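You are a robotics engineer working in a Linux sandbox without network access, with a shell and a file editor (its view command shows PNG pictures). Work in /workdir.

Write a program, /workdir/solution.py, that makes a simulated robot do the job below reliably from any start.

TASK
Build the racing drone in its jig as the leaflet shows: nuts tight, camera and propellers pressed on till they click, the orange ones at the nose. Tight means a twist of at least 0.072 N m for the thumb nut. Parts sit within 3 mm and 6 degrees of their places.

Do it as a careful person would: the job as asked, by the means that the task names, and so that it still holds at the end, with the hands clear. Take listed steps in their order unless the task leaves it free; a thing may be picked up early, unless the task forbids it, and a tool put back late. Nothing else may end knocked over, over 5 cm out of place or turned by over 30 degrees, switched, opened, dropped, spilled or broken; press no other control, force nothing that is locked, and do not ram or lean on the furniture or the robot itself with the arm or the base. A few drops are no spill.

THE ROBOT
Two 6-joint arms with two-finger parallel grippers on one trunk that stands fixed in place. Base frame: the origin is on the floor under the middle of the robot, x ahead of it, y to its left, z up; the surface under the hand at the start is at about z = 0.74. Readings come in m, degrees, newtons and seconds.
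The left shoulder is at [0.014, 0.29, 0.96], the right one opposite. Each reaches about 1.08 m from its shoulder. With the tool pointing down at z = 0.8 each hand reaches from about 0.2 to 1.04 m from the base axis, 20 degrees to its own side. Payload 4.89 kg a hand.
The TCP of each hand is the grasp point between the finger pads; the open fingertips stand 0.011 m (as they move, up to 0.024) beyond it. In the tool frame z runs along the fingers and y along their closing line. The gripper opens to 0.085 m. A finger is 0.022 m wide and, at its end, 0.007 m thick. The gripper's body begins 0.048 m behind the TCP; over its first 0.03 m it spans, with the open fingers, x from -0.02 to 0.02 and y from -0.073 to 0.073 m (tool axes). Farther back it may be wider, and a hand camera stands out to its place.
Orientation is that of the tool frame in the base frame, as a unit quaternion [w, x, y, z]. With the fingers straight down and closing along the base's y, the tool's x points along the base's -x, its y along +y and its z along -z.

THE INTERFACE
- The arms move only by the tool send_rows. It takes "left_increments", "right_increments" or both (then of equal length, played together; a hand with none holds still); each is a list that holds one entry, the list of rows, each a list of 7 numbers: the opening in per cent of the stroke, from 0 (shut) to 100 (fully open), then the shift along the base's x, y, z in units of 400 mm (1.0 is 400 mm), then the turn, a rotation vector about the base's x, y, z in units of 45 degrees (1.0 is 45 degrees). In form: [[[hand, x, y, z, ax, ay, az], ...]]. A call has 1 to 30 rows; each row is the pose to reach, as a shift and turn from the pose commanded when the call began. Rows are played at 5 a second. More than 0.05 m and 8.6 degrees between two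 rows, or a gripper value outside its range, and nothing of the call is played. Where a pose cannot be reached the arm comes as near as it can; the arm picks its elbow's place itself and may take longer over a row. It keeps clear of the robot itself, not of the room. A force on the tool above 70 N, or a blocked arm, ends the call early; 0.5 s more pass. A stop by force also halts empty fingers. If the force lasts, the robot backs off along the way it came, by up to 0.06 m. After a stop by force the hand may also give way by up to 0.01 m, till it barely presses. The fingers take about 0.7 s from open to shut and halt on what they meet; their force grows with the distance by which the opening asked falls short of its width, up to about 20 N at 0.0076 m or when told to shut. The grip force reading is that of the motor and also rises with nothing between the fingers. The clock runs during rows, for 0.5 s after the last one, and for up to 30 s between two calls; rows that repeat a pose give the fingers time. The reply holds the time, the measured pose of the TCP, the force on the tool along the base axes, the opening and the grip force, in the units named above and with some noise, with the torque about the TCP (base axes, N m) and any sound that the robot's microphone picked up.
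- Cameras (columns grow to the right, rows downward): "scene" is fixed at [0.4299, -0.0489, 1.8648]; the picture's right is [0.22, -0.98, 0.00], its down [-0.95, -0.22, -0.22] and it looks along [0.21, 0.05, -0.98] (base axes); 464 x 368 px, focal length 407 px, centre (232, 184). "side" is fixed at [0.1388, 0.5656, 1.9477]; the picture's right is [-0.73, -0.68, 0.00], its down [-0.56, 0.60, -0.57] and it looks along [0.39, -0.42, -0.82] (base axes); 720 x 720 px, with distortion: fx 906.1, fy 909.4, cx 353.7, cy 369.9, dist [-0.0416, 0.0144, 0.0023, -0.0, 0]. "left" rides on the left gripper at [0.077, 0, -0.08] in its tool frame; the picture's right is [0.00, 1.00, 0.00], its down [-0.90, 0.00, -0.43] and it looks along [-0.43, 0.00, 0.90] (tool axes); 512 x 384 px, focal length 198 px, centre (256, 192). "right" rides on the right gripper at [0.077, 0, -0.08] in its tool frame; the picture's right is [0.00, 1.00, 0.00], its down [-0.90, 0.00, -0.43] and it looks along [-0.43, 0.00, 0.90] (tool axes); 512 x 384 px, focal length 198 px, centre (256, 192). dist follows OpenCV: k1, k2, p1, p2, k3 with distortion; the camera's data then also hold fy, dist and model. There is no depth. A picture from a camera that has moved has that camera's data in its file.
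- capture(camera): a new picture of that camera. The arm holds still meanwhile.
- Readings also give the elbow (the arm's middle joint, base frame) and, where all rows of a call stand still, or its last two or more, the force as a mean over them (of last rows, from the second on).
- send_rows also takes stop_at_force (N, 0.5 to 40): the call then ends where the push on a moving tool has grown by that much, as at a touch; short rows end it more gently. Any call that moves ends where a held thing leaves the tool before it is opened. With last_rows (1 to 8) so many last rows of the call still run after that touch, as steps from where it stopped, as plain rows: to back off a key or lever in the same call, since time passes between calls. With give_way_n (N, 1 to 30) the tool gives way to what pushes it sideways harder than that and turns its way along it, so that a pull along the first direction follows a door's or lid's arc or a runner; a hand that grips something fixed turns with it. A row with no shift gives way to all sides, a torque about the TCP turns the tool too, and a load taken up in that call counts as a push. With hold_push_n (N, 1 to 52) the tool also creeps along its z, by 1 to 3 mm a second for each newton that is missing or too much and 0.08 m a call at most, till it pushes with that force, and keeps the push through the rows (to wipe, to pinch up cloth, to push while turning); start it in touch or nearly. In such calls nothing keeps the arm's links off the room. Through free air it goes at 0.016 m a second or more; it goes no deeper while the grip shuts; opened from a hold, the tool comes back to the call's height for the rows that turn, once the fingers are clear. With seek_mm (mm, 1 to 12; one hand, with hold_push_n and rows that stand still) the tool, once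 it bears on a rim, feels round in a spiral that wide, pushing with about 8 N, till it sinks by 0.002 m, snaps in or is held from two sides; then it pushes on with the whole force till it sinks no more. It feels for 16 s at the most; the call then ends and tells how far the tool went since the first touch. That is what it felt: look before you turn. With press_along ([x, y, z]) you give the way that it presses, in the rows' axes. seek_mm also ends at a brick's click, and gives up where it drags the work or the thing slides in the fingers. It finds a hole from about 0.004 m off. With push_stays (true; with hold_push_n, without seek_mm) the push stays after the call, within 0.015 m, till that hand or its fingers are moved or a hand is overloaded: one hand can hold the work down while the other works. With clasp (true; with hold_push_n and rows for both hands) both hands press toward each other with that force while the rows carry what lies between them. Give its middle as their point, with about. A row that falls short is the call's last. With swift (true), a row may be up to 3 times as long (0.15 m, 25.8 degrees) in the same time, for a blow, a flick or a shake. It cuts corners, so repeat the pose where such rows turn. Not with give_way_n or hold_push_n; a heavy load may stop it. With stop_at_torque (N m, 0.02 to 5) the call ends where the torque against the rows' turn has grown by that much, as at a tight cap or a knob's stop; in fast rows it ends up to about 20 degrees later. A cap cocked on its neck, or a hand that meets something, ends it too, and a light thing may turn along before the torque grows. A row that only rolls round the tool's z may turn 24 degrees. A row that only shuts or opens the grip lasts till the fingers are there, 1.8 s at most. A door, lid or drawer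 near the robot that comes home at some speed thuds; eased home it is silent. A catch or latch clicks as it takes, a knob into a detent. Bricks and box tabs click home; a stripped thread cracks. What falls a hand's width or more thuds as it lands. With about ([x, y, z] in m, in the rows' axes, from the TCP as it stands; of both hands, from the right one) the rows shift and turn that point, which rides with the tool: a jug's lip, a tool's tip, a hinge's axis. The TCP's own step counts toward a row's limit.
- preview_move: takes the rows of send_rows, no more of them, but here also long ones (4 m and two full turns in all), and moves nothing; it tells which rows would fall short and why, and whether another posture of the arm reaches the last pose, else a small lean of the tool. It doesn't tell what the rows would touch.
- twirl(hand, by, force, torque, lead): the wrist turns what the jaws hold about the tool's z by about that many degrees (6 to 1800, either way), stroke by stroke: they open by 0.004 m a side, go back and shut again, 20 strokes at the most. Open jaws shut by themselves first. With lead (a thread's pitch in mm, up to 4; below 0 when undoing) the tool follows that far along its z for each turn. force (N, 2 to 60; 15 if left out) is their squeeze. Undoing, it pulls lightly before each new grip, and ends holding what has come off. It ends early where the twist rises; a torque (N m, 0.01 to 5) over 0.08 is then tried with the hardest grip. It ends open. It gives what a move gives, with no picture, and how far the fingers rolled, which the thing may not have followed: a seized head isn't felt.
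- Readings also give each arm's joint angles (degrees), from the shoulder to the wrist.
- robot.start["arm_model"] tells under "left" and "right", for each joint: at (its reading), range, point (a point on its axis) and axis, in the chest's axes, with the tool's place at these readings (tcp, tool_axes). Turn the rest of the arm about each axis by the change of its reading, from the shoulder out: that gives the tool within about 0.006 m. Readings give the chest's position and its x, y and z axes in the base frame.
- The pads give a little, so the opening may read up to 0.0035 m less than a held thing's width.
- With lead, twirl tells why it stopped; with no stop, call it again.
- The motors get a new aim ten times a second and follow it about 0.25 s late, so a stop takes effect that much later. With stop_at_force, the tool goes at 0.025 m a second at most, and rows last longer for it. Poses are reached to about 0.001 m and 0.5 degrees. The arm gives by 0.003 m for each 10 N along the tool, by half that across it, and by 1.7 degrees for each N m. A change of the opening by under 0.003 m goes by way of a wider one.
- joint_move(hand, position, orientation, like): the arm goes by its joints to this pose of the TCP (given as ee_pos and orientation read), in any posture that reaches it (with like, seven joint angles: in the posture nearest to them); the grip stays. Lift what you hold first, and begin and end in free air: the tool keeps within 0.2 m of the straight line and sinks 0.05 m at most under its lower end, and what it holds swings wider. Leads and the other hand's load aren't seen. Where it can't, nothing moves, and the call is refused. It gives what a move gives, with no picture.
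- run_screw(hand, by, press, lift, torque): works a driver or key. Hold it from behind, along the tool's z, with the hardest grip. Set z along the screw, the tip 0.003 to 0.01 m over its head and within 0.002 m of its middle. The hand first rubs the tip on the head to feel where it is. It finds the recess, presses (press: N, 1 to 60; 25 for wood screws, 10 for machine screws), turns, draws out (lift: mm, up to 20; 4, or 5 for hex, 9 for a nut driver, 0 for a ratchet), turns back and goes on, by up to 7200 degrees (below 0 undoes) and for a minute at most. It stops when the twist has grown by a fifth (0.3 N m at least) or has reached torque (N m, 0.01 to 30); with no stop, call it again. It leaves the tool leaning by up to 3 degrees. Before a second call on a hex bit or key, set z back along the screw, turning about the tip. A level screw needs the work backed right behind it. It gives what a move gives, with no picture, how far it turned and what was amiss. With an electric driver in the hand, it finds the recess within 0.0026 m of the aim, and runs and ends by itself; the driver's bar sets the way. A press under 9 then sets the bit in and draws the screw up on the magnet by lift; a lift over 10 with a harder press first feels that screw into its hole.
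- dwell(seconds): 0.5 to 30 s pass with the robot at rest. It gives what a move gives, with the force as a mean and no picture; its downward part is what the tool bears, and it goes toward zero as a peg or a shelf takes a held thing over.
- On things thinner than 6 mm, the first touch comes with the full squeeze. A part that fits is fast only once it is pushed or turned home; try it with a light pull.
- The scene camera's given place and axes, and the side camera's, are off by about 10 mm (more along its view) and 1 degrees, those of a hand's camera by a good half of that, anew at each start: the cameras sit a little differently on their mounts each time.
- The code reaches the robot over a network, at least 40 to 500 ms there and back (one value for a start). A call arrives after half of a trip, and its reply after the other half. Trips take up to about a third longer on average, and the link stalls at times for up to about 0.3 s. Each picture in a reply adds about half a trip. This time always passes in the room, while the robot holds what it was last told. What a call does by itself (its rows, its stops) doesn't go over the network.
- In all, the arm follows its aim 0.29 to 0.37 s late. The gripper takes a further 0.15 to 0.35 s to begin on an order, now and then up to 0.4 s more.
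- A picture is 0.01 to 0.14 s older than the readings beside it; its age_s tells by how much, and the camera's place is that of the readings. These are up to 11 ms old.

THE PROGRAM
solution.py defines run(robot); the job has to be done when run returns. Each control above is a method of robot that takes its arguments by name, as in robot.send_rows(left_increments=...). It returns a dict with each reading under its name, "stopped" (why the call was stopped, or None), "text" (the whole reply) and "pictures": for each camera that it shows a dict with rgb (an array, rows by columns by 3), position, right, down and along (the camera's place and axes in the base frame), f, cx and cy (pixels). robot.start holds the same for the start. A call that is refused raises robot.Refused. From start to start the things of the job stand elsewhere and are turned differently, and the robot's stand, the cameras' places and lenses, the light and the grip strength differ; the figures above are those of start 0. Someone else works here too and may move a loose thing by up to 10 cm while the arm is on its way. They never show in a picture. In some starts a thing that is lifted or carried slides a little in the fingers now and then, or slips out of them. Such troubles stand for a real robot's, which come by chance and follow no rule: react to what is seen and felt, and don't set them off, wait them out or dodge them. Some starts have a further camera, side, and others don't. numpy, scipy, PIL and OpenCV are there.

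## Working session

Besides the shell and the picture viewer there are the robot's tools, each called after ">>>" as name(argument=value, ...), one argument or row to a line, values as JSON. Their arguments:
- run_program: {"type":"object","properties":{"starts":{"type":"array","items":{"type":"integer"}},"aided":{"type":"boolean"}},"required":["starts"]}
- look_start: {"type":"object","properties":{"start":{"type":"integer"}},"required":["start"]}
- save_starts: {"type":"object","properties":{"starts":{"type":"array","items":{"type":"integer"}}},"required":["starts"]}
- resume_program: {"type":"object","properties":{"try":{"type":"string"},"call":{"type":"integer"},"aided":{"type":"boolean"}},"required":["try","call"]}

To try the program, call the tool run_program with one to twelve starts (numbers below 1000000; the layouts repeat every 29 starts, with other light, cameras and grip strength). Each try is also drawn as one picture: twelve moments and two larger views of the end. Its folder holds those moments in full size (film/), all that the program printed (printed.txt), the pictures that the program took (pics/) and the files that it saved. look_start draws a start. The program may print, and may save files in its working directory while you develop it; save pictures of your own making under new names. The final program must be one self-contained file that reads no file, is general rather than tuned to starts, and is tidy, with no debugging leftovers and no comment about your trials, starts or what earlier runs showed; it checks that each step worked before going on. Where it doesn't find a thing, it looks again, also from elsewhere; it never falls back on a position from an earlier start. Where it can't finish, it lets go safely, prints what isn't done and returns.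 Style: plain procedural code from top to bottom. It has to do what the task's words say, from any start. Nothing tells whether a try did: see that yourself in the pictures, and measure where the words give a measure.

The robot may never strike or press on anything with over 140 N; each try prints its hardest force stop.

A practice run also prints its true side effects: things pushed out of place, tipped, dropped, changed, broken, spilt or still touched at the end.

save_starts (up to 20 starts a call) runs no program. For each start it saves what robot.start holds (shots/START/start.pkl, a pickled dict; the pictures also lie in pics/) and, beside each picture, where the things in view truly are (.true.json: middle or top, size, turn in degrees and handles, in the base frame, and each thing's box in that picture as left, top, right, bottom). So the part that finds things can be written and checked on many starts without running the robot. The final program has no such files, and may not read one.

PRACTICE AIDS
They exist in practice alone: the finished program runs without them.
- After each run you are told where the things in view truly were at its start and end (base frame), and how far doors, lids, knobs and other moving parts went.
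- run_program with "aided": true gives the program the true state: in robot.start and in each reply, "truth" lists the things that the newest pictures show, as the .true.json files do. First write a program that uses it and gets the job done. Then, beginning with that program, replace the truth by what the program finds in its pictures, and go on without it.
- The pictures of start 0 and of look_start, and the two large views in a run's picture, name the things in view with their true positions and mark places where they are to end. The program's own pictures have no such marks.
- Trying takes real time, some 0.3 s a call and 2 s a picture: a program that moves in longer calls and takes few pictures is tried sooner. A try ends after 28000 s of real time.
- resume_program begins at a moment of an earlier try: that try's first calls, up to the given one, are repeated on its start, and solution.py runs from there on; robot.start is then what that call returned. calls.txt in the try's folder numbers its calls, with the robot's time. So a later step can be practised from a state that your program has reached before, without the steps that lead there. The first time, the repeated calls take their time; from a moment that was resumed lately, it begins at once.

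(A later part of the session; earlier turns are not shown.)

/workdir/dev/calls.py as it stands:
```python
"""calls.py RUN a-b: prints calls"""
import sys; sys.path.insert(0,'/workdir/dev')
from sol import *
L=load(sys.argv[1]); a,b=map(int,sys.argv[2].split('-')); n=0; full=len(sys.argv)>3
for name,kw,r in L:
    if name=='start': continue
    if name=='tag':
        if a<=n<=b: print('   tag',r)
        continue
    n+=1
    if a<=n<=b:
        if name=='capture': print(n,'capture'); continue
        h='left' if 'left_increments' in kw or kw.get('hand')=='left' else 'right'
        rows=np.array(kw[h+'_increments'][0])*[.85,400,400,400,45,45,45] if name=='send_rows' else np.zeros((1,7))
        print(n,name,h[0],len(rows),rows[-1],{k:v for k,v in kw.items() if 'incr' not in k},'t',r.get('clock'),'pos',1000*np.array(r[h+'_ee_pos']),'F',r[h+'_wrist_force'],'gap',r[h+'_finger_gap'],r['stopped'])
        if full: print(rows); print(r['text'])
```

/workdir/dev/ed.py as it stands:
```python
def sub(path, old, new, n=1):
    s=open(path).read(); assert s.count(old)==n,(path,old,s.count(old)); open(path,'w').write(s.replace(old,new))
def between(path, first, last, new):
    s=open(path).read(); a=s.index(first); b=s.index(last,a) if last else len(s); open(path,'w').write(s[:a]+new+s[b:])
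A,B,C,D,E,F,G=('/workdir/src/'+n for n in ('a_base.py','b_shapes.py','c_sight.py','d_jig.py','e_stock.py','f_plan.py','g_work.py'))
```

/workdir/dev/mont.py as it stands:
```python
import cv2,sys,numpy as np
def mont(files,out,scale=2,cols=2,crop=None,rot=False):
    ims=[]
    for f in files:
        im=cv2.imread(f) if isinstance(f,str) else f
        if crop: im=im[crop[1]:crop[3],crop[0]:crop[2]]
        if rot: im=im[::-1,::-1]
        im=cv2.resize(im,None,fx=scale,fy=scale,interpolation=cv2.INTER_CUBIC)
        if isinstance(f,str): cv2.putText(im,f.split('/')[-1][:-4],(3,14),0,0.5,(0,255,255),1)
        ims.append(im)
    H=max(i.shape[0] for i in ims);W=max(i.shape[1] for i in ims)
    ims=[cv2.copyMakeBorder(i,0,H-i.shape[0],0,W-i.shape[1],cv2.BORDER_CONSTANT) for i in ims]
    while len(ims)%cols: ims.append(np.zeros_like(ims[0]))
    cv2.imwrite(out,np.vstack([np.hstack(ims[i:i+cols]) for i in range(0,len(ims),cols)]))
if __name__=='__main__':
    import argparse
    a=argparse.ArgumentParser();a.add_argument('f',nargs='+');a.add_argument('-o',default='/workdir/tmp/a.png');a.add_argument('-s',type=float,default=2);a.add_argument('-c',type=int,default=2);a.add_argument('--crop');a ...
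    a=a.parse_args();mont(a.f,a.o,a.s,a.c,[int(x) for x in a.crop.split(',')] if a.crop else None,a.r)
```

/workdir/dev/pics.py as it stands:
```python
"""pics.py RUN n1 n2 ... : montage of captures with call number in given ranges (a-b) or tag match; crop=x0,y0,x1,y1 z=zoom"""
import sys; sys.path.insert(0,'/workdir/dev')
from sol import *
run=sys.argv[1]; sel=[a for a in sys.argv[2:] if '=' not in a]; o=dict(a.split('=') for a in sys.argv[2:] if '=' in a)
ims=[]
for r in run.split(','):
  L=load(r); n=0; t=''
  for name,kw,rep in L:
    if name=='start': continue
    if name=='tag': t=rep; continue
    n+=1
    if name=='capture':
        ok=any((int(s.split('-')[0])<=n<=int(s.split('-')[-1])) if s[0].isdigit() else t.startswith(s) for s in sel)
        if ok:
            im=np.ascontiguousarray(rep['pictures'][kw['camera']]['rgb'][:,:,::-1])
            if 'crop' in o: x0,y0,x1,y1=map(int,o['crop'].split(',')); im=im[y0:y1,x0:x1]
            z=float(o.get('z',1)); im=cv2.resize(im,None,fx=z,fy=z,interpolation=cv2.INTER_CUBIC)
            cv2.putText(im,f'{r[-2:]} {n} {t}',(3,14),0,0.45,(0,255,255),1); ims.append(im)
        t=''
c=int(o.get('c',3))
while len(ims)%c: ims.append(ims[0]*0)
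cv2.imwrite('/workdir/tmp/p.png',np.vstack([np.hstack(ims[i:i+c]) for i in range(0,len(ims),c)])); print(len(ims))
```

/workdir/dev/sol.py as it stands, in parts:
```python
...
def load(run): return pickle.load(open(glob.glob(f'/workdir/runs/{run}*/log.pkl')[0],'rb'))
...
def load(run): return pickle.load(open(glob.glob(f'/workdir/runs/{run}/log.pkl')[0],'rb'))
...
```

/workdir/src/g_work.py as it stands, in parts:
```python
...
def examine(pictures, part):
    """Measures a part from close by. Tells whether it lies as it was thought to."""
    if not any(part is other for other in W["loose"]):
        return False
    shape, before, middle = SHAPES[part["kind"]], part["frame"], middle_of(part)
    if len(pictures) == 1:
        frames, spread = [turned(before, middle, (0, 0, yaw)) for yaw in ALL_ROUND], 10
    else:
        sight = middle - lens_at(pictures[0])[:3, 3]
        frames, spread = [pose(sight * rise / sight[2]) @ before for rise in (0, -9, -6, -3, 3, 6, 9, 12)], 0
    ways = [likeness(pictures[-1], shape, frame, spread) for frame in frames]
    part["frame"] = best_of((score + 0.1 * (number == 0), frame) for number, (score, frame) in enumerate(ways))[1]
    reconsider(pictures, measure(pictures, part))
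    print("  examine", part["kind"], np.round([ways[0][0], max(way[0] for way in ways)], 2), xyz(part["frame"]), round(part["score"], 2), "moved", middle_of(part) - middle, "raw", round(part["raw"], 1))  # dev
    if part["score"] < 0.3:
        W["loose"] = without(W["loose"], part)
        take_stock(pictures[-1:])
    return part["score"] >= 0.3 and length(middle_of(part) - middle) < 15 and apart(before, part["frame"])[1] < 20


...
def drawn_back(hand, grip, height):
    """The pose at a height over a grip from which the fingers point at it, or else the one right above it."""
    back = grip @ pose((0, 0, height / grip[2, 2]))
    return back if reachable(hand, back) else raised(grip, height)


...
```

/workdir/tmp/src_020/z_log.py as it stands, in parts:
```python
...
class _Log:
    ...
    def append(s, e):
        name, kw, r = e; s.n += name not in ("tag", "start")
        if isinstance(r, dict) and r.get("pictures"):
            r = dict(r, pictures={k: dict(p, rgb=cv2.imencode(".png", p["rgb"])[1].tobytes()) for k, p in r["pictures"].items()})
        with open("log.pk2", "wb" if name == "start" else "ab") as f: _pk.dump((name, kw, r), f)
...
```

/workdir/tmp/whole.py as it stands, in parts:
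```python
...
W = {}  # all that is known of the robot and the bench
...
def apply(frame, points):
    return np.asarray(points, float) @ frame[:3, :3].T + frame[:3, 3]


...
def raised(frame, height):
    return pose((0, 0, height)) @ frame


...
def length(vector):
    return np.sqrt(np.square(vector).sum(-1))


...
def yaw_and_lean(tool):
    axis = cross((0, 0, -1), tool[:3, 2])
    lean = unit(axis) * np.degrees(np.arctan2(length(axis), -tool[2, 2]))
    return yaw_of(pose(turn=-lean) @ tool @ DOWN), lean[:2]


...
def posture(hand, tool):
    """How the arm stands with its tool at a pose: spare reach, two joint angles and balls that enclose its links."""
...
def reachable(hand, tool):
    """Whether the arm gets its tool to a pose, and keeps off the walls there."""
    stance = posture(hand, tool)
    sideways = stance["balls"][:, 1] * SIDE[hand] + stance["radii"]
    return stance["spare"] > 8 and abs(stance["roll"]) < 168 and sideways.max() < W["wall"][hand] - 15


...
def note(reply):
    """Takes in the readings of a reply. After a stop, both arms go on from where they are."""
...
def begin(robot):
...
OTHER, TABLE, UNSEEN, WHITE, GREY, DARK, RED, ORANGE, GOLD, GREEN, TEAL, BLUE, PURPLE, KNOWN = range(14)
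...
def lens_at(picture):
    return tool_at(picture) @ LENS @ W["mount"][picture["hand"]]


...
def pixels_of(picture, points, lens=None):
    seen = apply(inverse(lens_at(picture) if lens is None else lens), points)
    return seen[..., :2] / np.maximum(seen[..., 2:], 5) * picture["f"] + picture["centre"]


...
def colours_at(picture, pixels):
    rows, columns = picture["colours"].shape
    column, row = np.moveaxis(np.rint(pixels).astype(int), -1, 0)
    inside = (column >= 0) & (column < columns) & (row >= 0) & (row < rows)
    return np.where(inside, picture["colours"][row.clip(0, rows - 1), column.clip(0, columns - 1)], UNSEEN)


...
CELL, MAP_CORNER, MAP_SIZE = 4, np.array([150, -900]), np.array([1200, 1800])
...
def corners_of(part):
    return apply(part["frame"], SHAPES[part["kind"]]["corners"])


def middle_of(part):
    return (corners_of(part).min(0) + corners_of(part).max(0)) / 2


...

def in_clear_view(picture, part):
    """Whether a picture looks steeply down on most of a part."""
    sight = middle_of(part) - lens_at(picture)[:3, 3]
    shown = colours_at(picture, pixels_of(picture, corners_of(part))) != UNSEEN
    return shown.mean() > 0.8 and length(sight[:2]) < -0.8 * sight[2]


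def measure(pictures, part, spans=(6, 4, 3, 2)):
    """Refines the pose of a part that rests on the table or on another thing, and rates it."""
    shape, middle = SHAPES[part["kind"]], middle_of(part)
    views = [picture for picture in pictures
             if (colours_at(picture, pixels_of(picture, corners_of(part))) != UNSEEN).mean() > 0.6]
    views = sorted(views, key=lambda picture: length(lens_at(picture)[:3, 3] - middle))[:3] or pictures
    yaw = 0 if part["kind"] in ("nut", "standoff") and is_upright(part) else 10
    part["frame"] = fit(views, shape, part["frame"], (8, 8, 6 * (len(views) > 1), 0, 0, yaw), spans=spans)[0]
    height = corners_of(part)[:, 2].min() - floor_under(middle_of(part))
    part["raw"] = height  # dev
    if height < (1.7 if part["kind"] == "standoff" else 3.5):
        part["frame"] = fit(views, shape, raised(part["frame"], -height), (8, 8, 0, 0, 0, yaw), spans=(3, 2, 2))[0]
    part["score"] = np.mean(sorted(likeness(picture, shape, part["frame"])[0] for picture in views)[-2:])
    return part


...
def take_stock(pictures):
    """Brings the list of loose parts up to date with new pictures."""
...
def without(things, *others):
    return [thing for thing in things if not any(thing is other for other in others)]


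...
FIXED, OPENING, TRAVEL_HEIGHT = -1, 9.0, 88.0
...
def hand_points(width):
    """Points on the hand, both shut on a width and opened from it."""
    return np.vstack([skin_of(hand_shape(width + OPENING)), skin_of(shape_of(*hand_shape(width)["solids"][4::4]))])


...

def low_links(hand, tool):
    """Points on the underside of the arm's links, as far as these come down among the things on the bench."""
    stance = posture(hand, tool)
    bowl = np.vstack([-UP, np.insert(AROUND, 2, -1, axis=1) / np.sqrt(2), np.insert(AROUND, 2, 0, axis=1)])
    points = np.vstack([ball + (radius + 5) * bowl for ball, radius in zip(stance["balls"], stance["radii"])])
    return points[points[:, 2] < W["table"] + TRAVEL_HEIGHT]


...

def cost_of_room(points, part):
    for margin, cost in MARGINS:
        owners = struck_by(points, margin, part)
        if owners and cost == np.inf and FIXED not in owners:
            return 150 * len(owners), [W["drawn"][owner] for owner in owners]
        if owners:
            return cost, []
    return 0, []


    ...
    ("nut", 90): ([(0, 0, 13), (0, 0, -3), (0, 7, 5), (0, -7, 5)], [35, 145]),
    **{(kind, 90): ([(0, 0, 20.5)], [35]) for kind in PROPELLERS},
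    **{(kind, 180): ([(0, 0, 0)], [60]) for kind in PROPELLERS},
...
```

>>> run_program(
  starts=[4,14],
)

```text
start 4: the program ran to its end; ended at 422 s after 216 calls; force stops 0; side effects: none; picture: runs/022_start4/film.png
truly, at the start (base frame, m): motor arm middle [0.934, 0.402, 0.757], turned 33.0 degrees; motor arm middle [0.837, 0.215, 0.757], turned 76.0 degrees; motor arm middle [0.567, 0.302, 0.757], turned 105.0 degrees; motor arm middle [0.88, 0.039, 0.757], turned 75.0 degrees; speed controller middle [0.721, 0.397, 0.744], turned 7.0 degrees; flight controller middle [0.831, 0.461, 0.744], turned 45.0 degrees; standoff middle [0.74, -0.052, 0.763], turned -156.0 degrees; standoff middle [0.931, -0.362, 0.755], turned 65.0 degrees; standoff middle [0.931, -0.298, 0.755], turned -26.0 degrees; standoff middle [0.633, -0.12, 0.755], turned 165.0 degrees; top plate middle [0.611, -0.368, 0.745], turned 25.0 degrees; push-on propeller middle [0.513, -0.174, 0.748], turned -166.0 degrees; push-on propeller middle [0.746, -0.198, 0.748], turned -91.0 degrees; push-on propeller middle [0.598, -0.267, 0.748], turned 9.0 degrees; push-on propeller middle [0.708, -0.259, 0.748], turned -92.0 degrees; thumb nut middle [0.925, -0.23, 0.745], turned -74.0 degrees
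truly, at the end (base frame, m): motor arm middle [0.934, 0.402, 0.757], turned 33.0 degrees; motor arm middle [0.837, 0.215, 0.757], turned 76.0 degrees; motor arm middle [0.567, 0.302, 0.757], turned 105.0 degrees; motor arm middle [0.88, 0.039, 0.757], turned 75.0 degrees; speed controller middle [0.721, 0.397, 0.744], turned 7.0 degrees; flight controller middle [0.831, 0.461, 0.744], turned 45.0 degrees; standoff middle [0.74, -0.052, 0.763], turned -156.0 degrees; standoff middle [0.931, -0.362, 0.755], turned 65.0 degrees; standoff middle [0.56, -0.002, 0.755], turned 142.0 degrees; standoff middle [0.633, -0.12, 0.755], turned 165.0 degrees; top plate middle [0.611, -0.368, 0.745], turned 25.0 degrees; push-on propeller middle [0.501, 0.068, 0.748], turned -97.0 degrees; push-on propeller middle [0.746, -0.198, 0.748], turned -91.0 degrees; push-on propeller middle [0.598, -0.267, 0.748], turned 9.0 degrees; push-on propeller middle [0.708, -0.259, 0.748], turned -92.0 degrees; thumb nut middle [0.925, -0.23, 0.745], turned -74.0 degrees
MB 202 real 481 cpu 95 The drone is built.

start 14: the program ran to its end; ended at 333 s after 153 calls; force stops 0; side effects: none; picture: runs/022_start14/film.png
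truly, at the start (base frame, m): motor arm middle [0.652, 0.242, 0.757], turned -27.0 degrees; motor arm middle [0.371, 0.129, 0.757], turned -13.0 degrees; motor arm middle [0.74, 0.426, 0.757], turned -177.0 degrees; motor arm middle [0.796, 0.177, 0.757], turned 88.0 degrees; speed controller middle [0.878, 0.388, 0.744], turned 139.0 degrees; flight controller middle [0.533, 0.342, 0.744], turned -107.0 degrees; standoff middle [0.533, -0.281, 0.755], turned -175.0 degrees; standoff middle [0.707, -0.063, 0.763], turned 28.0 degrees; standoff middle [0.602, -0.308, 0.755], turned -82.0 degrees; standoff middle [0.71, -0.11, 0.755], turned -160.0 degrees; top plate middle [0.482, -0.155, 0.745], turned 162.0 degrees; push-on propeller middle [0.603, -0.178, 0.748], turned -83.0 degrees; push-on propeller middle [0.704, -0.23, 0.748], turned -85.0 degrees; push-on propeller middle [0.653, -0.172, 0.748], turned -99.0 degrees; push-on propeller middle [0.752, -0.225, 0.748], turned -95.0 degrees; thumb nut middle [0.864, -0.234, 0.745], turned -97.0 degrees
truly, at the end (base frame, m): motor arm middle [0.652, 0.242, 0.757], turned -27.0 degrees; motor arm middle [0.371, 0.129, 0.757], turned -13.0 degrees; motor arm middle [0.74, 0.426, 0.757], turned -177.0 degrees; motor arm middle [0.796, 0.177, 0.757], turned 88.0 degrees; speed controller middle [0.878, 0.388, 0.744], turned 139.0 degrees; flight controller middle [0.533, 0.342, 0.744], turned -107.0 degrees; standoff middle [0.533, -0.281, 0.755], turned -175.0 degrees; standoff middle [0.707, -0.063, 0.763], turned 29.0 degrees; standoff middle [0.496, -0.002, 0.755], turned 128.0 degrees; standoff middle [0.71, -0.11, 0.755], turned -160.0 degrees; top plate middle [0.482, -0.155, 0.745], turned 162.0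 degrees; push-on propeller middle [0.603, -0.178, 0.748], turned -83.0 degrees; push-on propeller middle [0.704, -0.23, 0.748], turned -85.0 degrees; push-on propeller middle [0.653, -0.172, 0.748], turned -99.0 degrees; push-on propeller middle [0.752, -0.225, 0.748], turned -95.0 degrees; thumb nut middle [0.864, -0.234, 0.745], turned -97.0 degrees
MB 194 real 381 cpu 85 The drone is built.
```

```bash
cd /workdir && for s in 4 14; do grep -E "^(JOB|RESULT|MOVE)|LOST|failed|put down|no room|Trace|Error|hunt" runs/022_start$s/out.txt | cut -c1-150 | sed 's/err \[.*gap/gap/'; done; python3 dev/pics.py 022_start4 49-125 c=5 z=0.6
```

```text
JOB orange propeller 0 120 True
  #65 t=121.7 r=2 put down -3.2: gap 15.1 stopped in row 13 (left hand): FORCE
  hunt orange propeller [512.   114.   798.52] [(array([ 429.64,  168.82,  748.07, -120.34]), (np.float64(90.0), np.int64(90)), np.float64(0.759374976
MOVE orange propeller left 4 15 [ 429.64  168.82  748.07 -120.34] [-30.34  -0.    -0.  ] -> [-30.    27.5   47.63] 0
  #80 t=144.8 r=1 grip failed: gap 24.3 stopped in row 3 (left hand): FORCE
MOVE orange propeller left 35 15 [ 430.01  168.34  748.07 -120.58] [-30.58  -0.    -0.  ] -> [-30.    27.5   47.63] 0
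  #96 t=170.2 r=2 put down -0.2: gap 14.9 stopped in row 12 (left hand): FORCE
RESULT orange propeller 0 120 [(90, 90), 'no pick', (90, 90), 'moved', (0, 0), 'UP']
JOB teal propeller 0 120 False
JOB orange propeller 0 120 True
  #116 t=218.0 r=3 put down -3.3: gap 14.9 stopped in row 13 (left hand): FORCE
  hunt orange propeller [432.   114.   798.52] [(array([500.7 ,  68.94, 740.  ,  82.89]), (np.float64(0.0), np.int64(0)), np.float64(0.892783489423928
RESULT orange propeller 0 120 [(0, 0), 'UP']
JOB teal propeller 0 120 False
JOB nut 0 84 False
JOB standoff 0 50 True
  #139 t=287.4 r=3 put down -3.8: gap 11.4 stopped in row 13 (right hand): FORCE
  hunt standoff [572.   -58.   756.91] [(array([581.69, -73.16, 745.82, 123.96]), (np.float64(0.0), np.int64(90)), np.float64(0.9378640381649475))]
MOVE standoff right 45 12 [581.69 -73.16 745.82 123.96] [-56.04 -29.86 -20.11] -> [-60.    46.77  27.  ] 0
  #160 t=319.7 r=3 put down 0.2: gap 11.2 stopped in row 12 (right hand): FORCE
RESULT standoff 0 50 [(0, 90), 'moved', (0, 0), 'UP']
JOB camera 0 65 True
  #181 t=360.5 r=3 put down -2.0: gap 18.9 stopped in row 13 (left hand): FORCE
  hunt camera [556.   186.   759.92] [(array([548.77, 182.36, 749.1 ,  31.08]), (np.float64(0.0), np.int64(90)), np.float64(0.7456236373546512))]
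MOVE camera left 25 18 [548.77 182.36 749.1   31.08] [-148.92   -6.2    10.28] -> [-150.    28.   -48.5] 0
  #207 t=405.4 r=3 put down -0.4: gap 18.7 stopped in row 11 (left hand): FORCE
RESULT camera 0 65 [(0, 90), 'moved', (0, 0), 'UP']
JOB orange propeller 0 120 True
JOB teal propeller 0 120 False
JOB orange propeller 0 120 True
JOB teal propeller 0 120 False
JOB nut 0 84 True
  #60 t=163.9 r=2 grip failed: gap 24.6 the left forearm leant on something, up to 82 N hardest 
JOB standoff 0 50 True
  #74 t=193.1 r=3 put down -3.1: gap 11.2 hardest press of base, trunk or arm so far: 65 N stopp
  hunt standoff [ 416.   -102.    756.91] [(array([ 414.59, -119.08,  745.82,   87.72]), (np.float64(0.0), np.int64(90)), np.float64(0.948821507720433
MOVE standoff right 45 12 [ 414.59 -119.08  745.82   87.72] [-92.28 -35.97   1.43] -> [-90.  54.   0.] 0
MOVE standoff right 46 12 [454.71 -78.04 745.82  48.43] [-131.57  -26.93   23.89] -> [-120.     46.77  -27.  ] 0
  #103 t=239.9 r=3 put down 1.1: gap 11.1 hardest press of base, trunk or arm so far: 65 N stop
RESULT standoff 0 50 [(0, 90), 'no pick', (0, 90), 'moved', (0, 0), 'UP']
JOB camera 0 65 True
  #123 t=277.8 r=3 put down -1.9: gap 18.8 hardest press of base, trunk or arm so far: 65 N s
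  hunt camera [460.    42.   759.92] [(array([455.98,  34.21, 749.1 ,  64.63]), (np.float64(0.0), np.int64(90)), np.float64(0.533397339651365))]
MOVE camera left 23 18 [455.98  34.21 749.1   64.63] [-115.37  -10.84    5.14] -> [-120.    48.5  -28. ] 0
  #145 t=316.8 r=3 put down -0.2: gap 18.9 hardest press of base, trunk or arm so far: 65 N stop
RESULT camera 0 65 [(0, 90), 'moved', (0, 0), 'UP']
30
```

View /workdir/tmp/p.png

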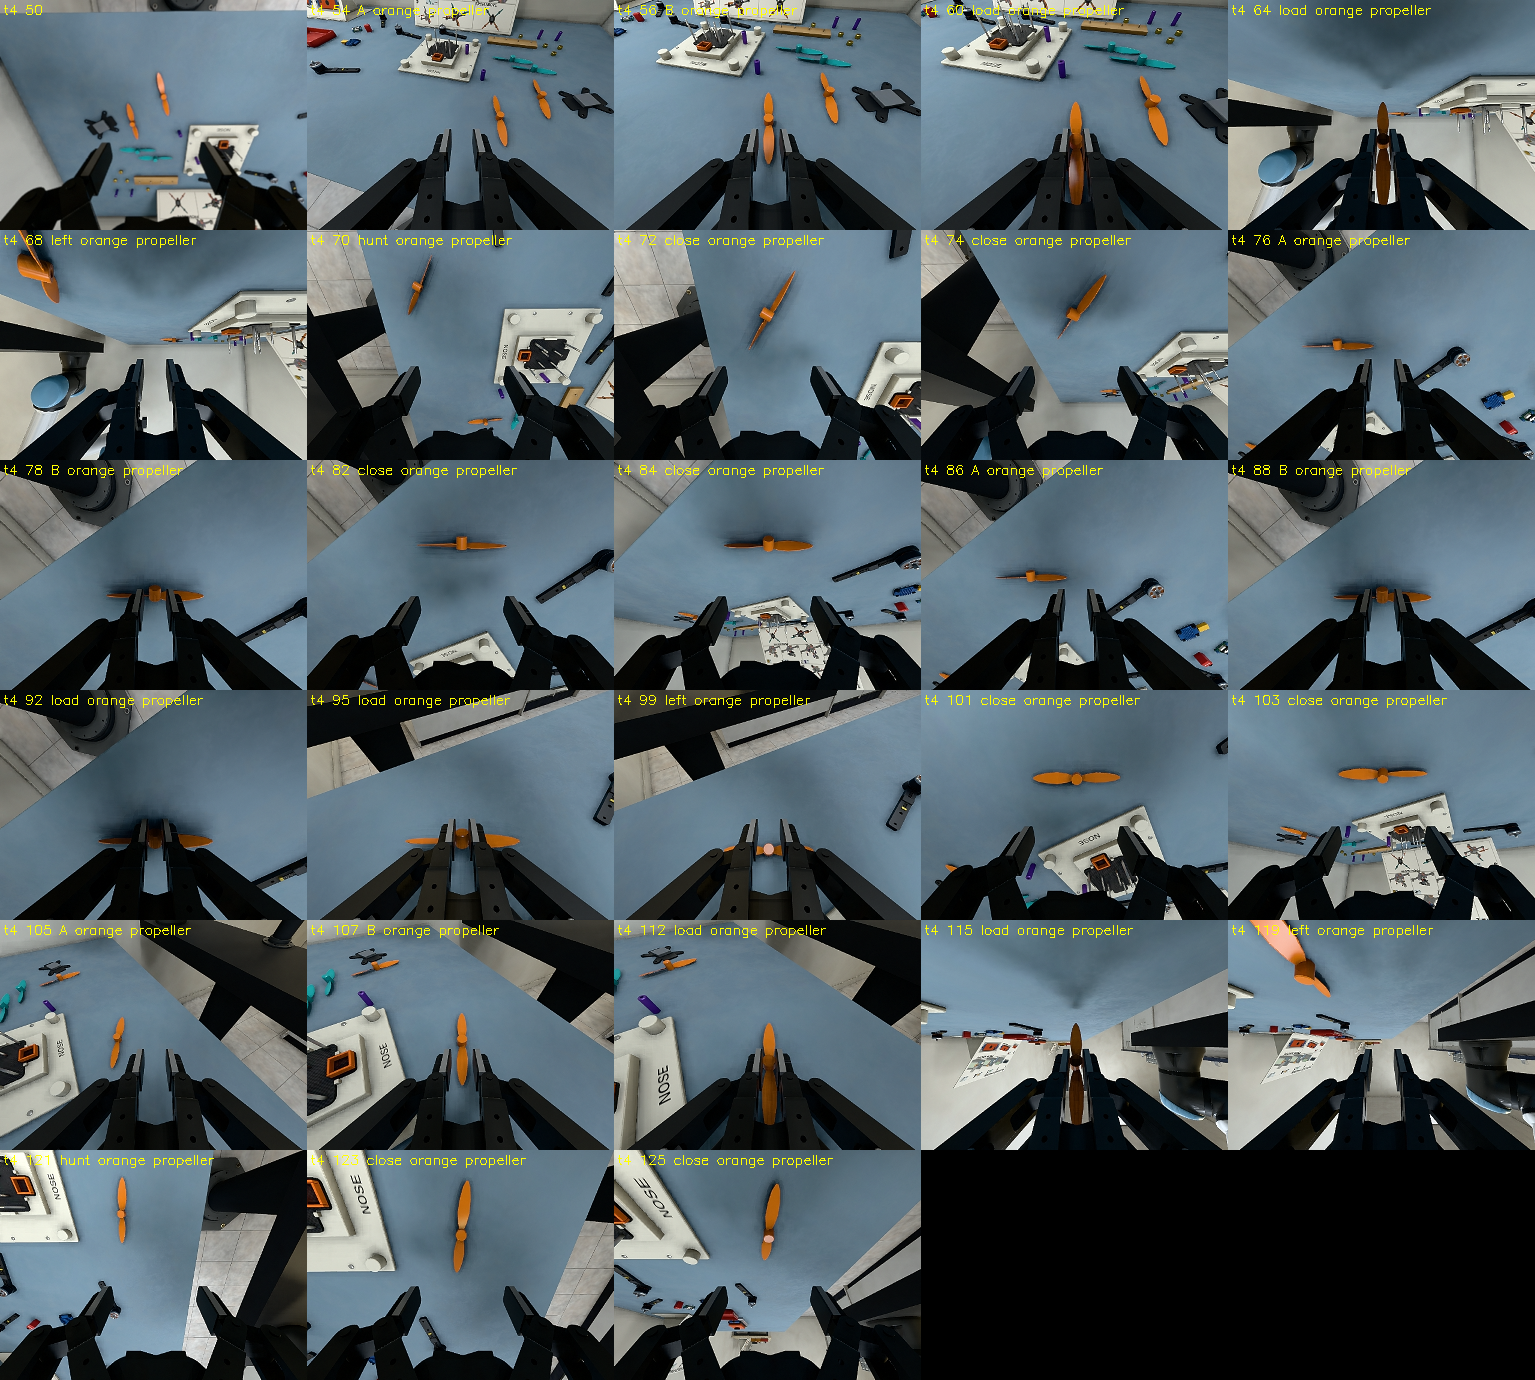

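```bash
cd /workdir && sed -n 1,24p runs/022_start14/out.txt | cut -c1-420; python3 dev/calls.py 022_start14 47-62 | cut -c1-260; cat > dev/t39.py <<'EOF'
import sys; sys.path.insert(0,'/workdir/dev')
from sol import *
L=load(sys.argv[1]); begin(types.SimpleNamespace(start=L[0][2])); a,b=map(int,sys.argv[2].split('-')); n=0
for name,kw,rep in L[1:]:
    if name=='tag': continue
    n+=1
    if a<=n<=b and name=='send_rows':
        note(rep); h='left' if 'left_increments' in kw else 'right'; s=posture(h,W['tool'][h])
        print(n,h,W['tool'][h][:3,3].round(),np.r_[yaw_and_lean(W['tool'][h])].round(),rep[h+'_joint angles'],'elbow',rep[h+'_elbow'],'\n   ',s['balls'].round().tolist(),round(s['spare']))
EOF
python3 dev/t39.py 022_start14 56-61
```

```text
jig [666.78  20.37 740.    -0.32] stock [('top plate', 0.63), ('arm', 0.67), ('arm', 0.75), ('arm', 0.75), ('arm', 0.76), ('speed controller', 0.64), ('camera', 0.62), ('orange propeller', 0.72), ('orange propeller', 0.73), ('teal propeller', 0.88), ('teal propeller', 0.95), ('standoff', 0.69), ('standoff', 0.76), ('standoff', 0.85), ('standoff', 0.81), ('nut', 0.64), ('nut', 0.58), ('nut', 0.63), ('nut', 0.57), ('fl
JOB orange propeller 0 120 True
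  examine orange propeller [0.29 0.29] [ 652.25 -172.06  740.     80.46] 0.29 moved [-0.19  0.36  0.  ] raw 0.0
JOB teal propeller 0 120 False
JOB orange propeller 0 120 True
  examine orange propeller [0.29 0.29] [ 652.27 -172.06  740.     80.45] 0.29 moved [0.03 0.   0.  ] raw 0.0
JOB teal propeller 0 120 False
JOB nut 0 84 True
  examine nut [0.73 0.73] [ 864.23 -234.22  739.3    -5.  ] 0.72 moved [0.23 1.16 0.  ] raw 0.0
  examine nut [0.78 0.78] [ 864.1  -233.99  739.3    -5.  ] 0.77 moved [-0.13  0.23  0.  ] raw -1.5
  #60 t=163.9 r=2 grip failed: err [0. 0. 0.] F [ 0.3 -0.3  0.8] T [0.02, 0.0, 0.02] gap 24.6 the left forearm leant on something, up to 82 N hardest press of base, trunk or arm so far: 65 N stopped in row 3 (left hand): the arm was blocked (forearm on something outside); the commanded pose is now the measured one
JOB standoff 0 50 True
  rival [0. 0.] [2.16] [ 0. 90.] [1.32]
  examine standoff [0.86 0.86] [ 602.74 -307.85  739.8    -5.  ] 0.86 moved [0.29 0.31 0.  ] raw 0.0
  rival [0. 0.] [2.16 2.06] [ 0. 90.] [1.25 0.13]
  examine standoff [0.93 0.93] [ 602.7  -307.76  739.8    -5.  ] 0.89 moved [-0.04  0.09  0.  ] raw -0.7
  #69 t=183.4 r=2 shut: err [ 0.5  -0.04  0.1 ] F [-0.9  0.3  0.3] T [0.01, 0.02, 0.0] gap 11.6 hardest press of base, trunk or arm so far: 65 N
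  load False [ 0.11 -0.08  0.28] [ 0.11 -0.71 -0.04] 1.0 px 0.28
  load True [-0.04  0.09 -0.02] [-0.07  0.01  0.05] 1.0 px 0.17
  #74 t=193.1 r=3 put down -3.1: err [0. 0. 0.] F [ 0.3 -0.1  1.4] T [0.04, 0.05, 0.0] gap 11.2 hardest press of base, trunk or arm so far: 65 N stopped in row 13 (right hand): FORCE
  hunt standoff [ 416.   -102.    756.91] [(array([ 414.59, -119.08,  745.82,   87.72]), (np.float64(0.0), np.int64(90)), np.float64(0.9488215077204335))]
MOVE standoff right 45 12 [ 414.59 -119.08  745.82   87.72] [-92.28 -35.97   1.43] -> [-90.  54.   0.] 0
  rival [ 0. 90.] [1.98] [0. 0.] [1.12]
  examine standoff [0.99 0.99] [ 414.91 -119.    745.82   87.98] 0.98 moved [0.25 0.09 0.  ] raw 0.0
47 capture
48 send_rows r 5 [  85.    -25.55 -131.61   40.      0.      0.      0.  ] {} t 82.2 pos [ 419.6 -329.1 1029.8] F [-0.3, 0.0, -0.1] gap 0.0852 None
49 send_rows r 18 [  23.    150.65  154.12 -180.23   51.7    43.53  -89.55] {} t 97.9 pos [ 569.4 -176.5  849.9] F [1.0, 0.0, 0.0] gap 0.0235 None
   tag A orange propeller
50 capture
51 send_rows r 2 [23.  0.  0.  0.  0. -0.  0.] {} t 119.6 pos [ 569.4 -176.5  849.9] F [0.1, 0.7, -0.1] gap 0.0235 None
   tag A orange propeller
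52 capture
53 send_rows r 18 [  85.   -150.65 -154.12  180.23  -51.7   -43.53   89.55] {} t 150.4 pos [ 420.2 -330.3 1030. ] F [0.8, -0.6, 0.5] gap 0.0851 None
54 send_rows l 22 [  24.    293.98 -403.31 -152.51   66.34  -19.94 -142.93] {} t 155.7 pos [712.8 -74.  876.9] F [0.6, 0.1, 0.9] gap 0.0246 None
55 send_rows l 6 [ 24.    53.45 -73.33 -27.73  22.57 -11.05 -16.19] {} t 157.6 pos [ 767.1 -146.   849.4] F [0.1, -0.3, 0.6] gap 0.0246 None
   tag A nut
56 capture
57 send_rows l 7 [ 24.    34.67 -82.15 -60.2   -0.    -0.    -0.  ] {} t 160.3 pos [ 802.  -230.   793.9] F [-0.6, -0.4, 0.1] gap 0.0246 None
   tag B nut
58 capture
59 send_rows l 2 [ 24.    44.73  -3.69 -10.     0.    -0.    -0.  ] {} t 161.9 pos [ 843.6 -240.   793.2] F [-0.1, 0.3, 0.5] gap 0.0246 None
60 send_rows l 10 [ 24.     3.23   7.52 -29.64   0.39   0.71   0.11] {'stop_at_force': 4} t 163.9 pos [ 843.7 -249.   809.9] F [0.3, -0.3, 0.8] gap 0.0246 stopped in row 3 (left hand): the arm was blocked (forearm on something outside); the commanded pose is n
61 send_rows l 22 [  85.   -309.63  423.12  187.79  -83.67   30.41  106.28] {} t 169.8 pos [533.1 173.7 996.8] F [0.7, -0.8, 0.0] gap 0.0856 None
62 send_rows l 7 [  85.   -114.07  155.88   32.31   -5.57   16.18   49.4 ] {} t 172.0 pos [ 419.6  329.8 1029.5] F [0.5, 0.5, 0.1] gap 0.0856 None
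57 left [ 802. -230.  794.] [175.  -5. -60.] [40.5, 80.7, 0.0, 39.6, 175.3, 120.4, -160.4] elbow [0.3769, 0.1422, 1.0255] 
    [[382.0, 151.0, 1029.0], [644.0, -63.0, 832.0], [545.0, -171.0, 824.0], [575.0, -211.0, 924.0], [662.0, -218.0, 874.0]] 48
59 left [ 844. -240.  793.] [175.  -6. -60.] [39.1, 89.8, 0.0, 20.1, 165.7, 119.0, -161.4] elbow [0.384, 0.1458, 0.9632] 
    [[393.0, 155.0, 963.0], [683.0, -71.0, 829.0], [586.0, -182.0, 820.0], [616.0, -219.0, 921.0], [703.0, -227.0, 872.0]] 13
60 left [ 844. -249.  810.] [175.  -6. -61.] [39.6, 90.1, 0.0, 17.3, 164.5, 119.3, -161.4] elbow [0.3838, 0.144, 0.9569] 
    [[391.0, 153.0, 960.0], [684.0, -79.0, 841.0], [586.0, -189.0, 833.0], [614.0, -225.0, 935.0], [702.0, -234.0, 887.0]] 10
61 left [533. 174. 997.] [-50.  -2. -17.] [13.9, 1.0, 0.0, 117.1, 134.8, 92.1, -36.2] elbow [0.0684, 0.4126, 1.3816] 
    [[69.0, 423.0, 1385.0], [406.0, 347.0, 1200.0], [362.0, 207.0, 1197.0], [458.0, 182.0, 1248.0], [487.0, 179.0, 1152.0]] 390
```

View /workdir/runs/022_start14/film.png

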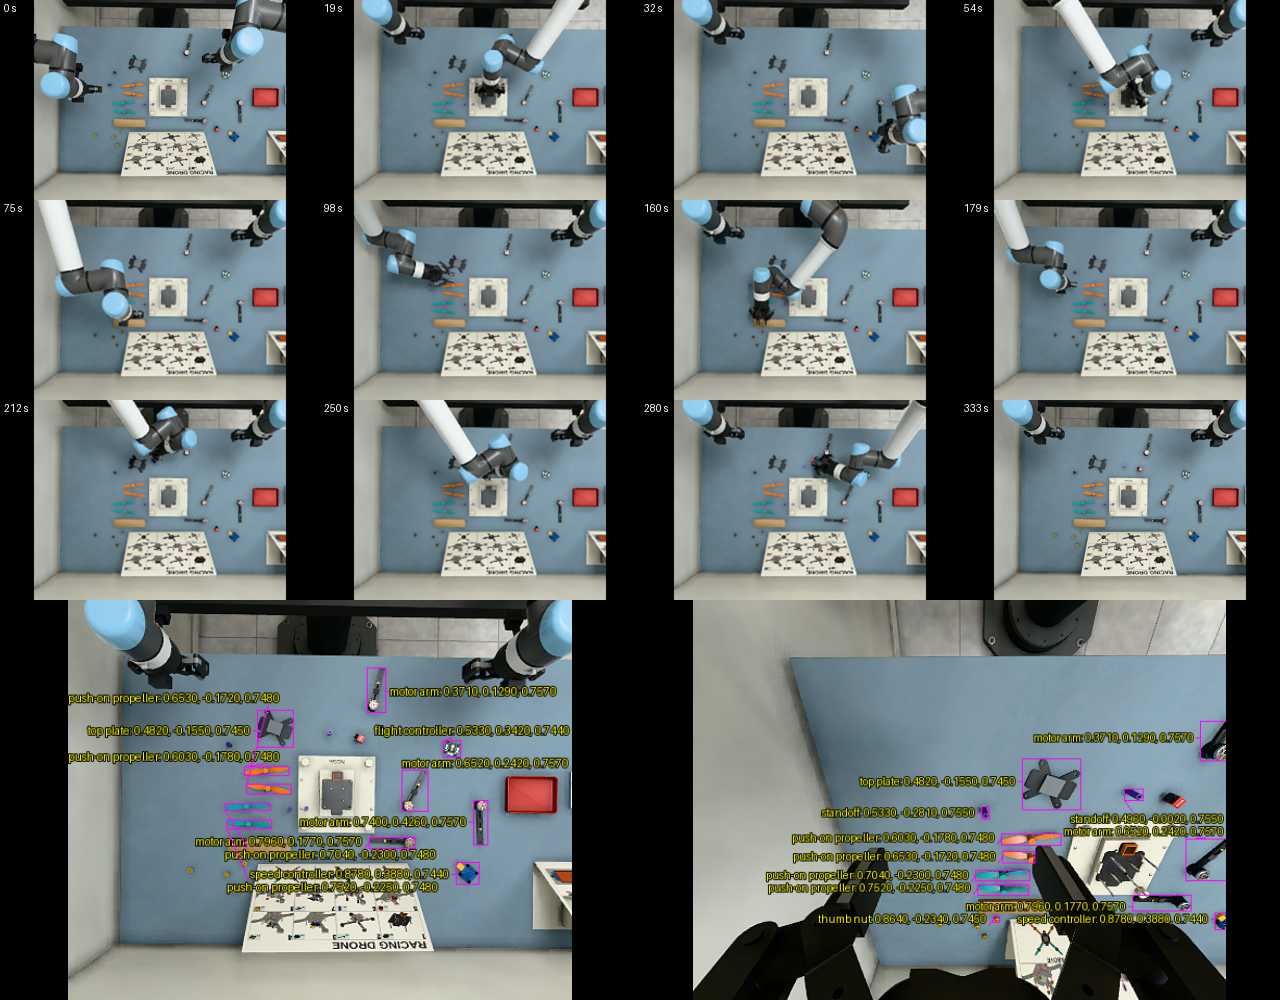

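```bash
cd /workdir && python3 - <<'EOF'
import sys; sys.path.insert(0,'/workdir/dev')
from ed import *
between(F,'def low_links(','def cost_of_room(','''def links_clear(hand, tool):
    """Whether the arm gets its tool to a pose with its links above the bench and the things on it."""
    balls = posture(hand, tool)["balls"] - np.append(MAP_CORNER, W["table"] + 55)
    undersides = np.linspace(balls[:-1], balls[1:], 8).reshape(-1, 3).astype(int)
    return reachable(hand, tool) and all(W["heights"][x - 50:x + 50, y - 50:y + 50].max(initial=0) < z
                                         for x, y, z in undersides if z < TRAVEL_HEIGHT)


def cost_of_pose(hand, tool, width, part):
    """What it costs to have the hand at a pose, and the loose parts that are in the way there."""
    key = hand, width, id(part), np.rint(tool * 20 + 0.01).astype(int).tobytes()
    if key not in W["costs"]:
        fits = abs(tool[2, 1]) < 0.1 and tool[2, 2] < -0.48  # the fingers shut level and lean by 60 degrees at most
        fits = fits and reachable(hand, raised(tool, TRAVEL_HEIGHT)) and links_clear(hand, tool)
        W["costs"][key] = cost_of_room(apply(tool, hand_points(width)), part) if fits else (np.inf, [])
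    return W["costs"][key]


''')
sub(G,'return back if reachable(hand, back) else','return back if links_clear(hand, back) else')
sub(F,'[(0, 0, 20.5)]','[(0, 0, 21.5)]')
between(E,'def in_clear_view(','def measure(','''def share_shown(picture, part):
    return (colours_at(picture, pixels_of(picture, corners_of(part))) != UNSEEN).mean()


def in_clear_view(picture, part):
    """Whether a picture looks steeply down on most of a part."""
    sight = middle_of(part) - lens_at(picture)[:3, 3]
    return share_shown(picture, part) > 0.8 and length(sight[:2]) < -0.8 * sight[2]


''')
sub(E,'''    views = [picture for picture in pictures
             if (colours_at(picture, pixels_of(picture, corners_of(part))) != UNSEEN).mean() > 0.6]
''','''    views = [picture for picture in pictures if share_shown(picture, part) > 0.6]
''')
sub(G,'''    if part["score"] < 0.3:
        W["loose"] = without(W["loose"], part)
        take_stock(pictures[-1:])
    return part["score"] >= 0.3 and length''','''    there = part["score"] > 0.3 * max(0.5, *(share_shown(picture, part) for picture in pictures))
    if not there:
        W["loose"] = without(W["loose"], part)
        take_stock(pictures[-1:])
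    return there and length''')
EOF
cat > dev/t40.py <<'EOF'
"""lowest link clearance in logged runs"""
import sys; sys.path.insert(0,'/workdir/dev')
from sol import *
for run in sys.argv[1:]:
    f=open(f'/workdir/runs/{run}/log.pk2','rb'); low=(999,None); n=0
    while True:
        try: name,kw,rep=pickle.load(f)
        except EOFError: break
        if name=='start': begin(types.SimpleNamespace(start=rep)); continue
        if name=='send_rows' and 'refused' not in rep:
            note(rep); h='left' if 'left_increments' in kw else 'right'; b=posture(h,W['tool'][h])['balls']
            if b[:,2].min()-740<low[0]: low=(round(b[:,2].min()-740),b[b[:,2].argmin()].round(),W['tool'][h][:3,3].round())
            if 'leant' in rep['text'] or 'blocked' in rep['text']: print(run,'LEANT',rep['text'][-200:])
    if low[0]<150: print(run,low)
EOF
python3 dev/t40.py $(cd runs; ls -d 013* 014* 019* 021* 022*)
```

```text
013_start3 (123, array([526., 144., 863.]), array([525.,  11., 770.]))
019_start139 (115, array([419., 235., 855.]), array([667., 180., 774.]))
021_start3 (93, array([398., 187., 833.]), array([645., 265., 773.]))
021_start9 (95, array([ 267., -225.,  835.]), array([ 513., -304.,  774.]))
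022_start14 LEANT the tool's z of: [10.0, -330.0]
the left forearm leant on something, up to 15 N
chest position: [-0.0002, -0.0001, 0.9599]
chest axes: [[1.0, 0.0, 0.0004], [0.0, 1.0, 0.0001], [-0.0004, -0.0001, 1.0]]
022_start14 LEANT n something, up to 56 N
chest position: [-0.0012, -0.0006, 0.9601]
chest axes: [[1.0, -0.0001, 0.0014], [0.0001, 1.0, 0.0007], [-0.0014, -0.0007, 1.0]]
hardest press of base, trunk or arm so far: 56 N
022_start14 LEANT 001, 1.0]]
hardest press of base, trunk or arm so far: 65 N
stops so far: 1
stopped in row 3 (left hand): the arm was blocked (forearm on something outside); the commanded pose is now the measured one
022_start14 (80, array([ 586., -182.,  820.]), array([ 844., -240.,  793.]))
022_start4 (103, array([ 242., -146.,  843.]), array([ 495., -179.,  771.]))
```

```bash
cd /workdir && ls && cat mk.sh && wc -l src/*.py && ls runs 2>/dev/null | tail -30
```

```text
__pycache__
dev
mk.sh
pics
runs
shots
solution.py
src
start0
tmp
#!/bin/bash
# mk.sh dev [checkpoint] | mk.sh final
cd /workdir/src
if [ "$1" = final ]; then cat [a-w]_*.py | grep -v '# dev$' > ../solution.py
else cat [a-w]_*.py $EXTRA z_log.py > ../solution.py; [ -n "$2" ] && echo "RESUME = '/workdir/runs/$2.pkl'" >> ../solution.py; fi
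python3 -m py_compile ../solution.py
   237 src/a_base.py
   147 src/b_shapes.py
   204 src/c_sight.py
    98 src/d_jig.py
   203 src/e_stock.py
   252 src/f_plan.py
   499 src/g_work.py
    20 src/x1.py
    39 src/x10.py
    41 src/x11.py
    26 src/x2.py
    32 src/x3.py
    16 src/x4.py
     9 src/x5.py
   130 src/x6.py
    39 src/x7.py
    48 src/x8.py
    91 src/x9.py
    29 src/x_common.py
    54 src/z_log.py
  2214 total
014_start56
015_start18
016_start47
016_start51
016_start72
016_start81
017_start20
018_start20
019_start116
019_start117
019_start118
019_start120
019_start125
019_start126
019_start127
019_start130
019_start131
019_start133
019_start135
019_start139
020_start12
020_start3
020_start5
020_start6
020_start7
020_start8
021_start3
021_start9
022_start14
022_start4
```

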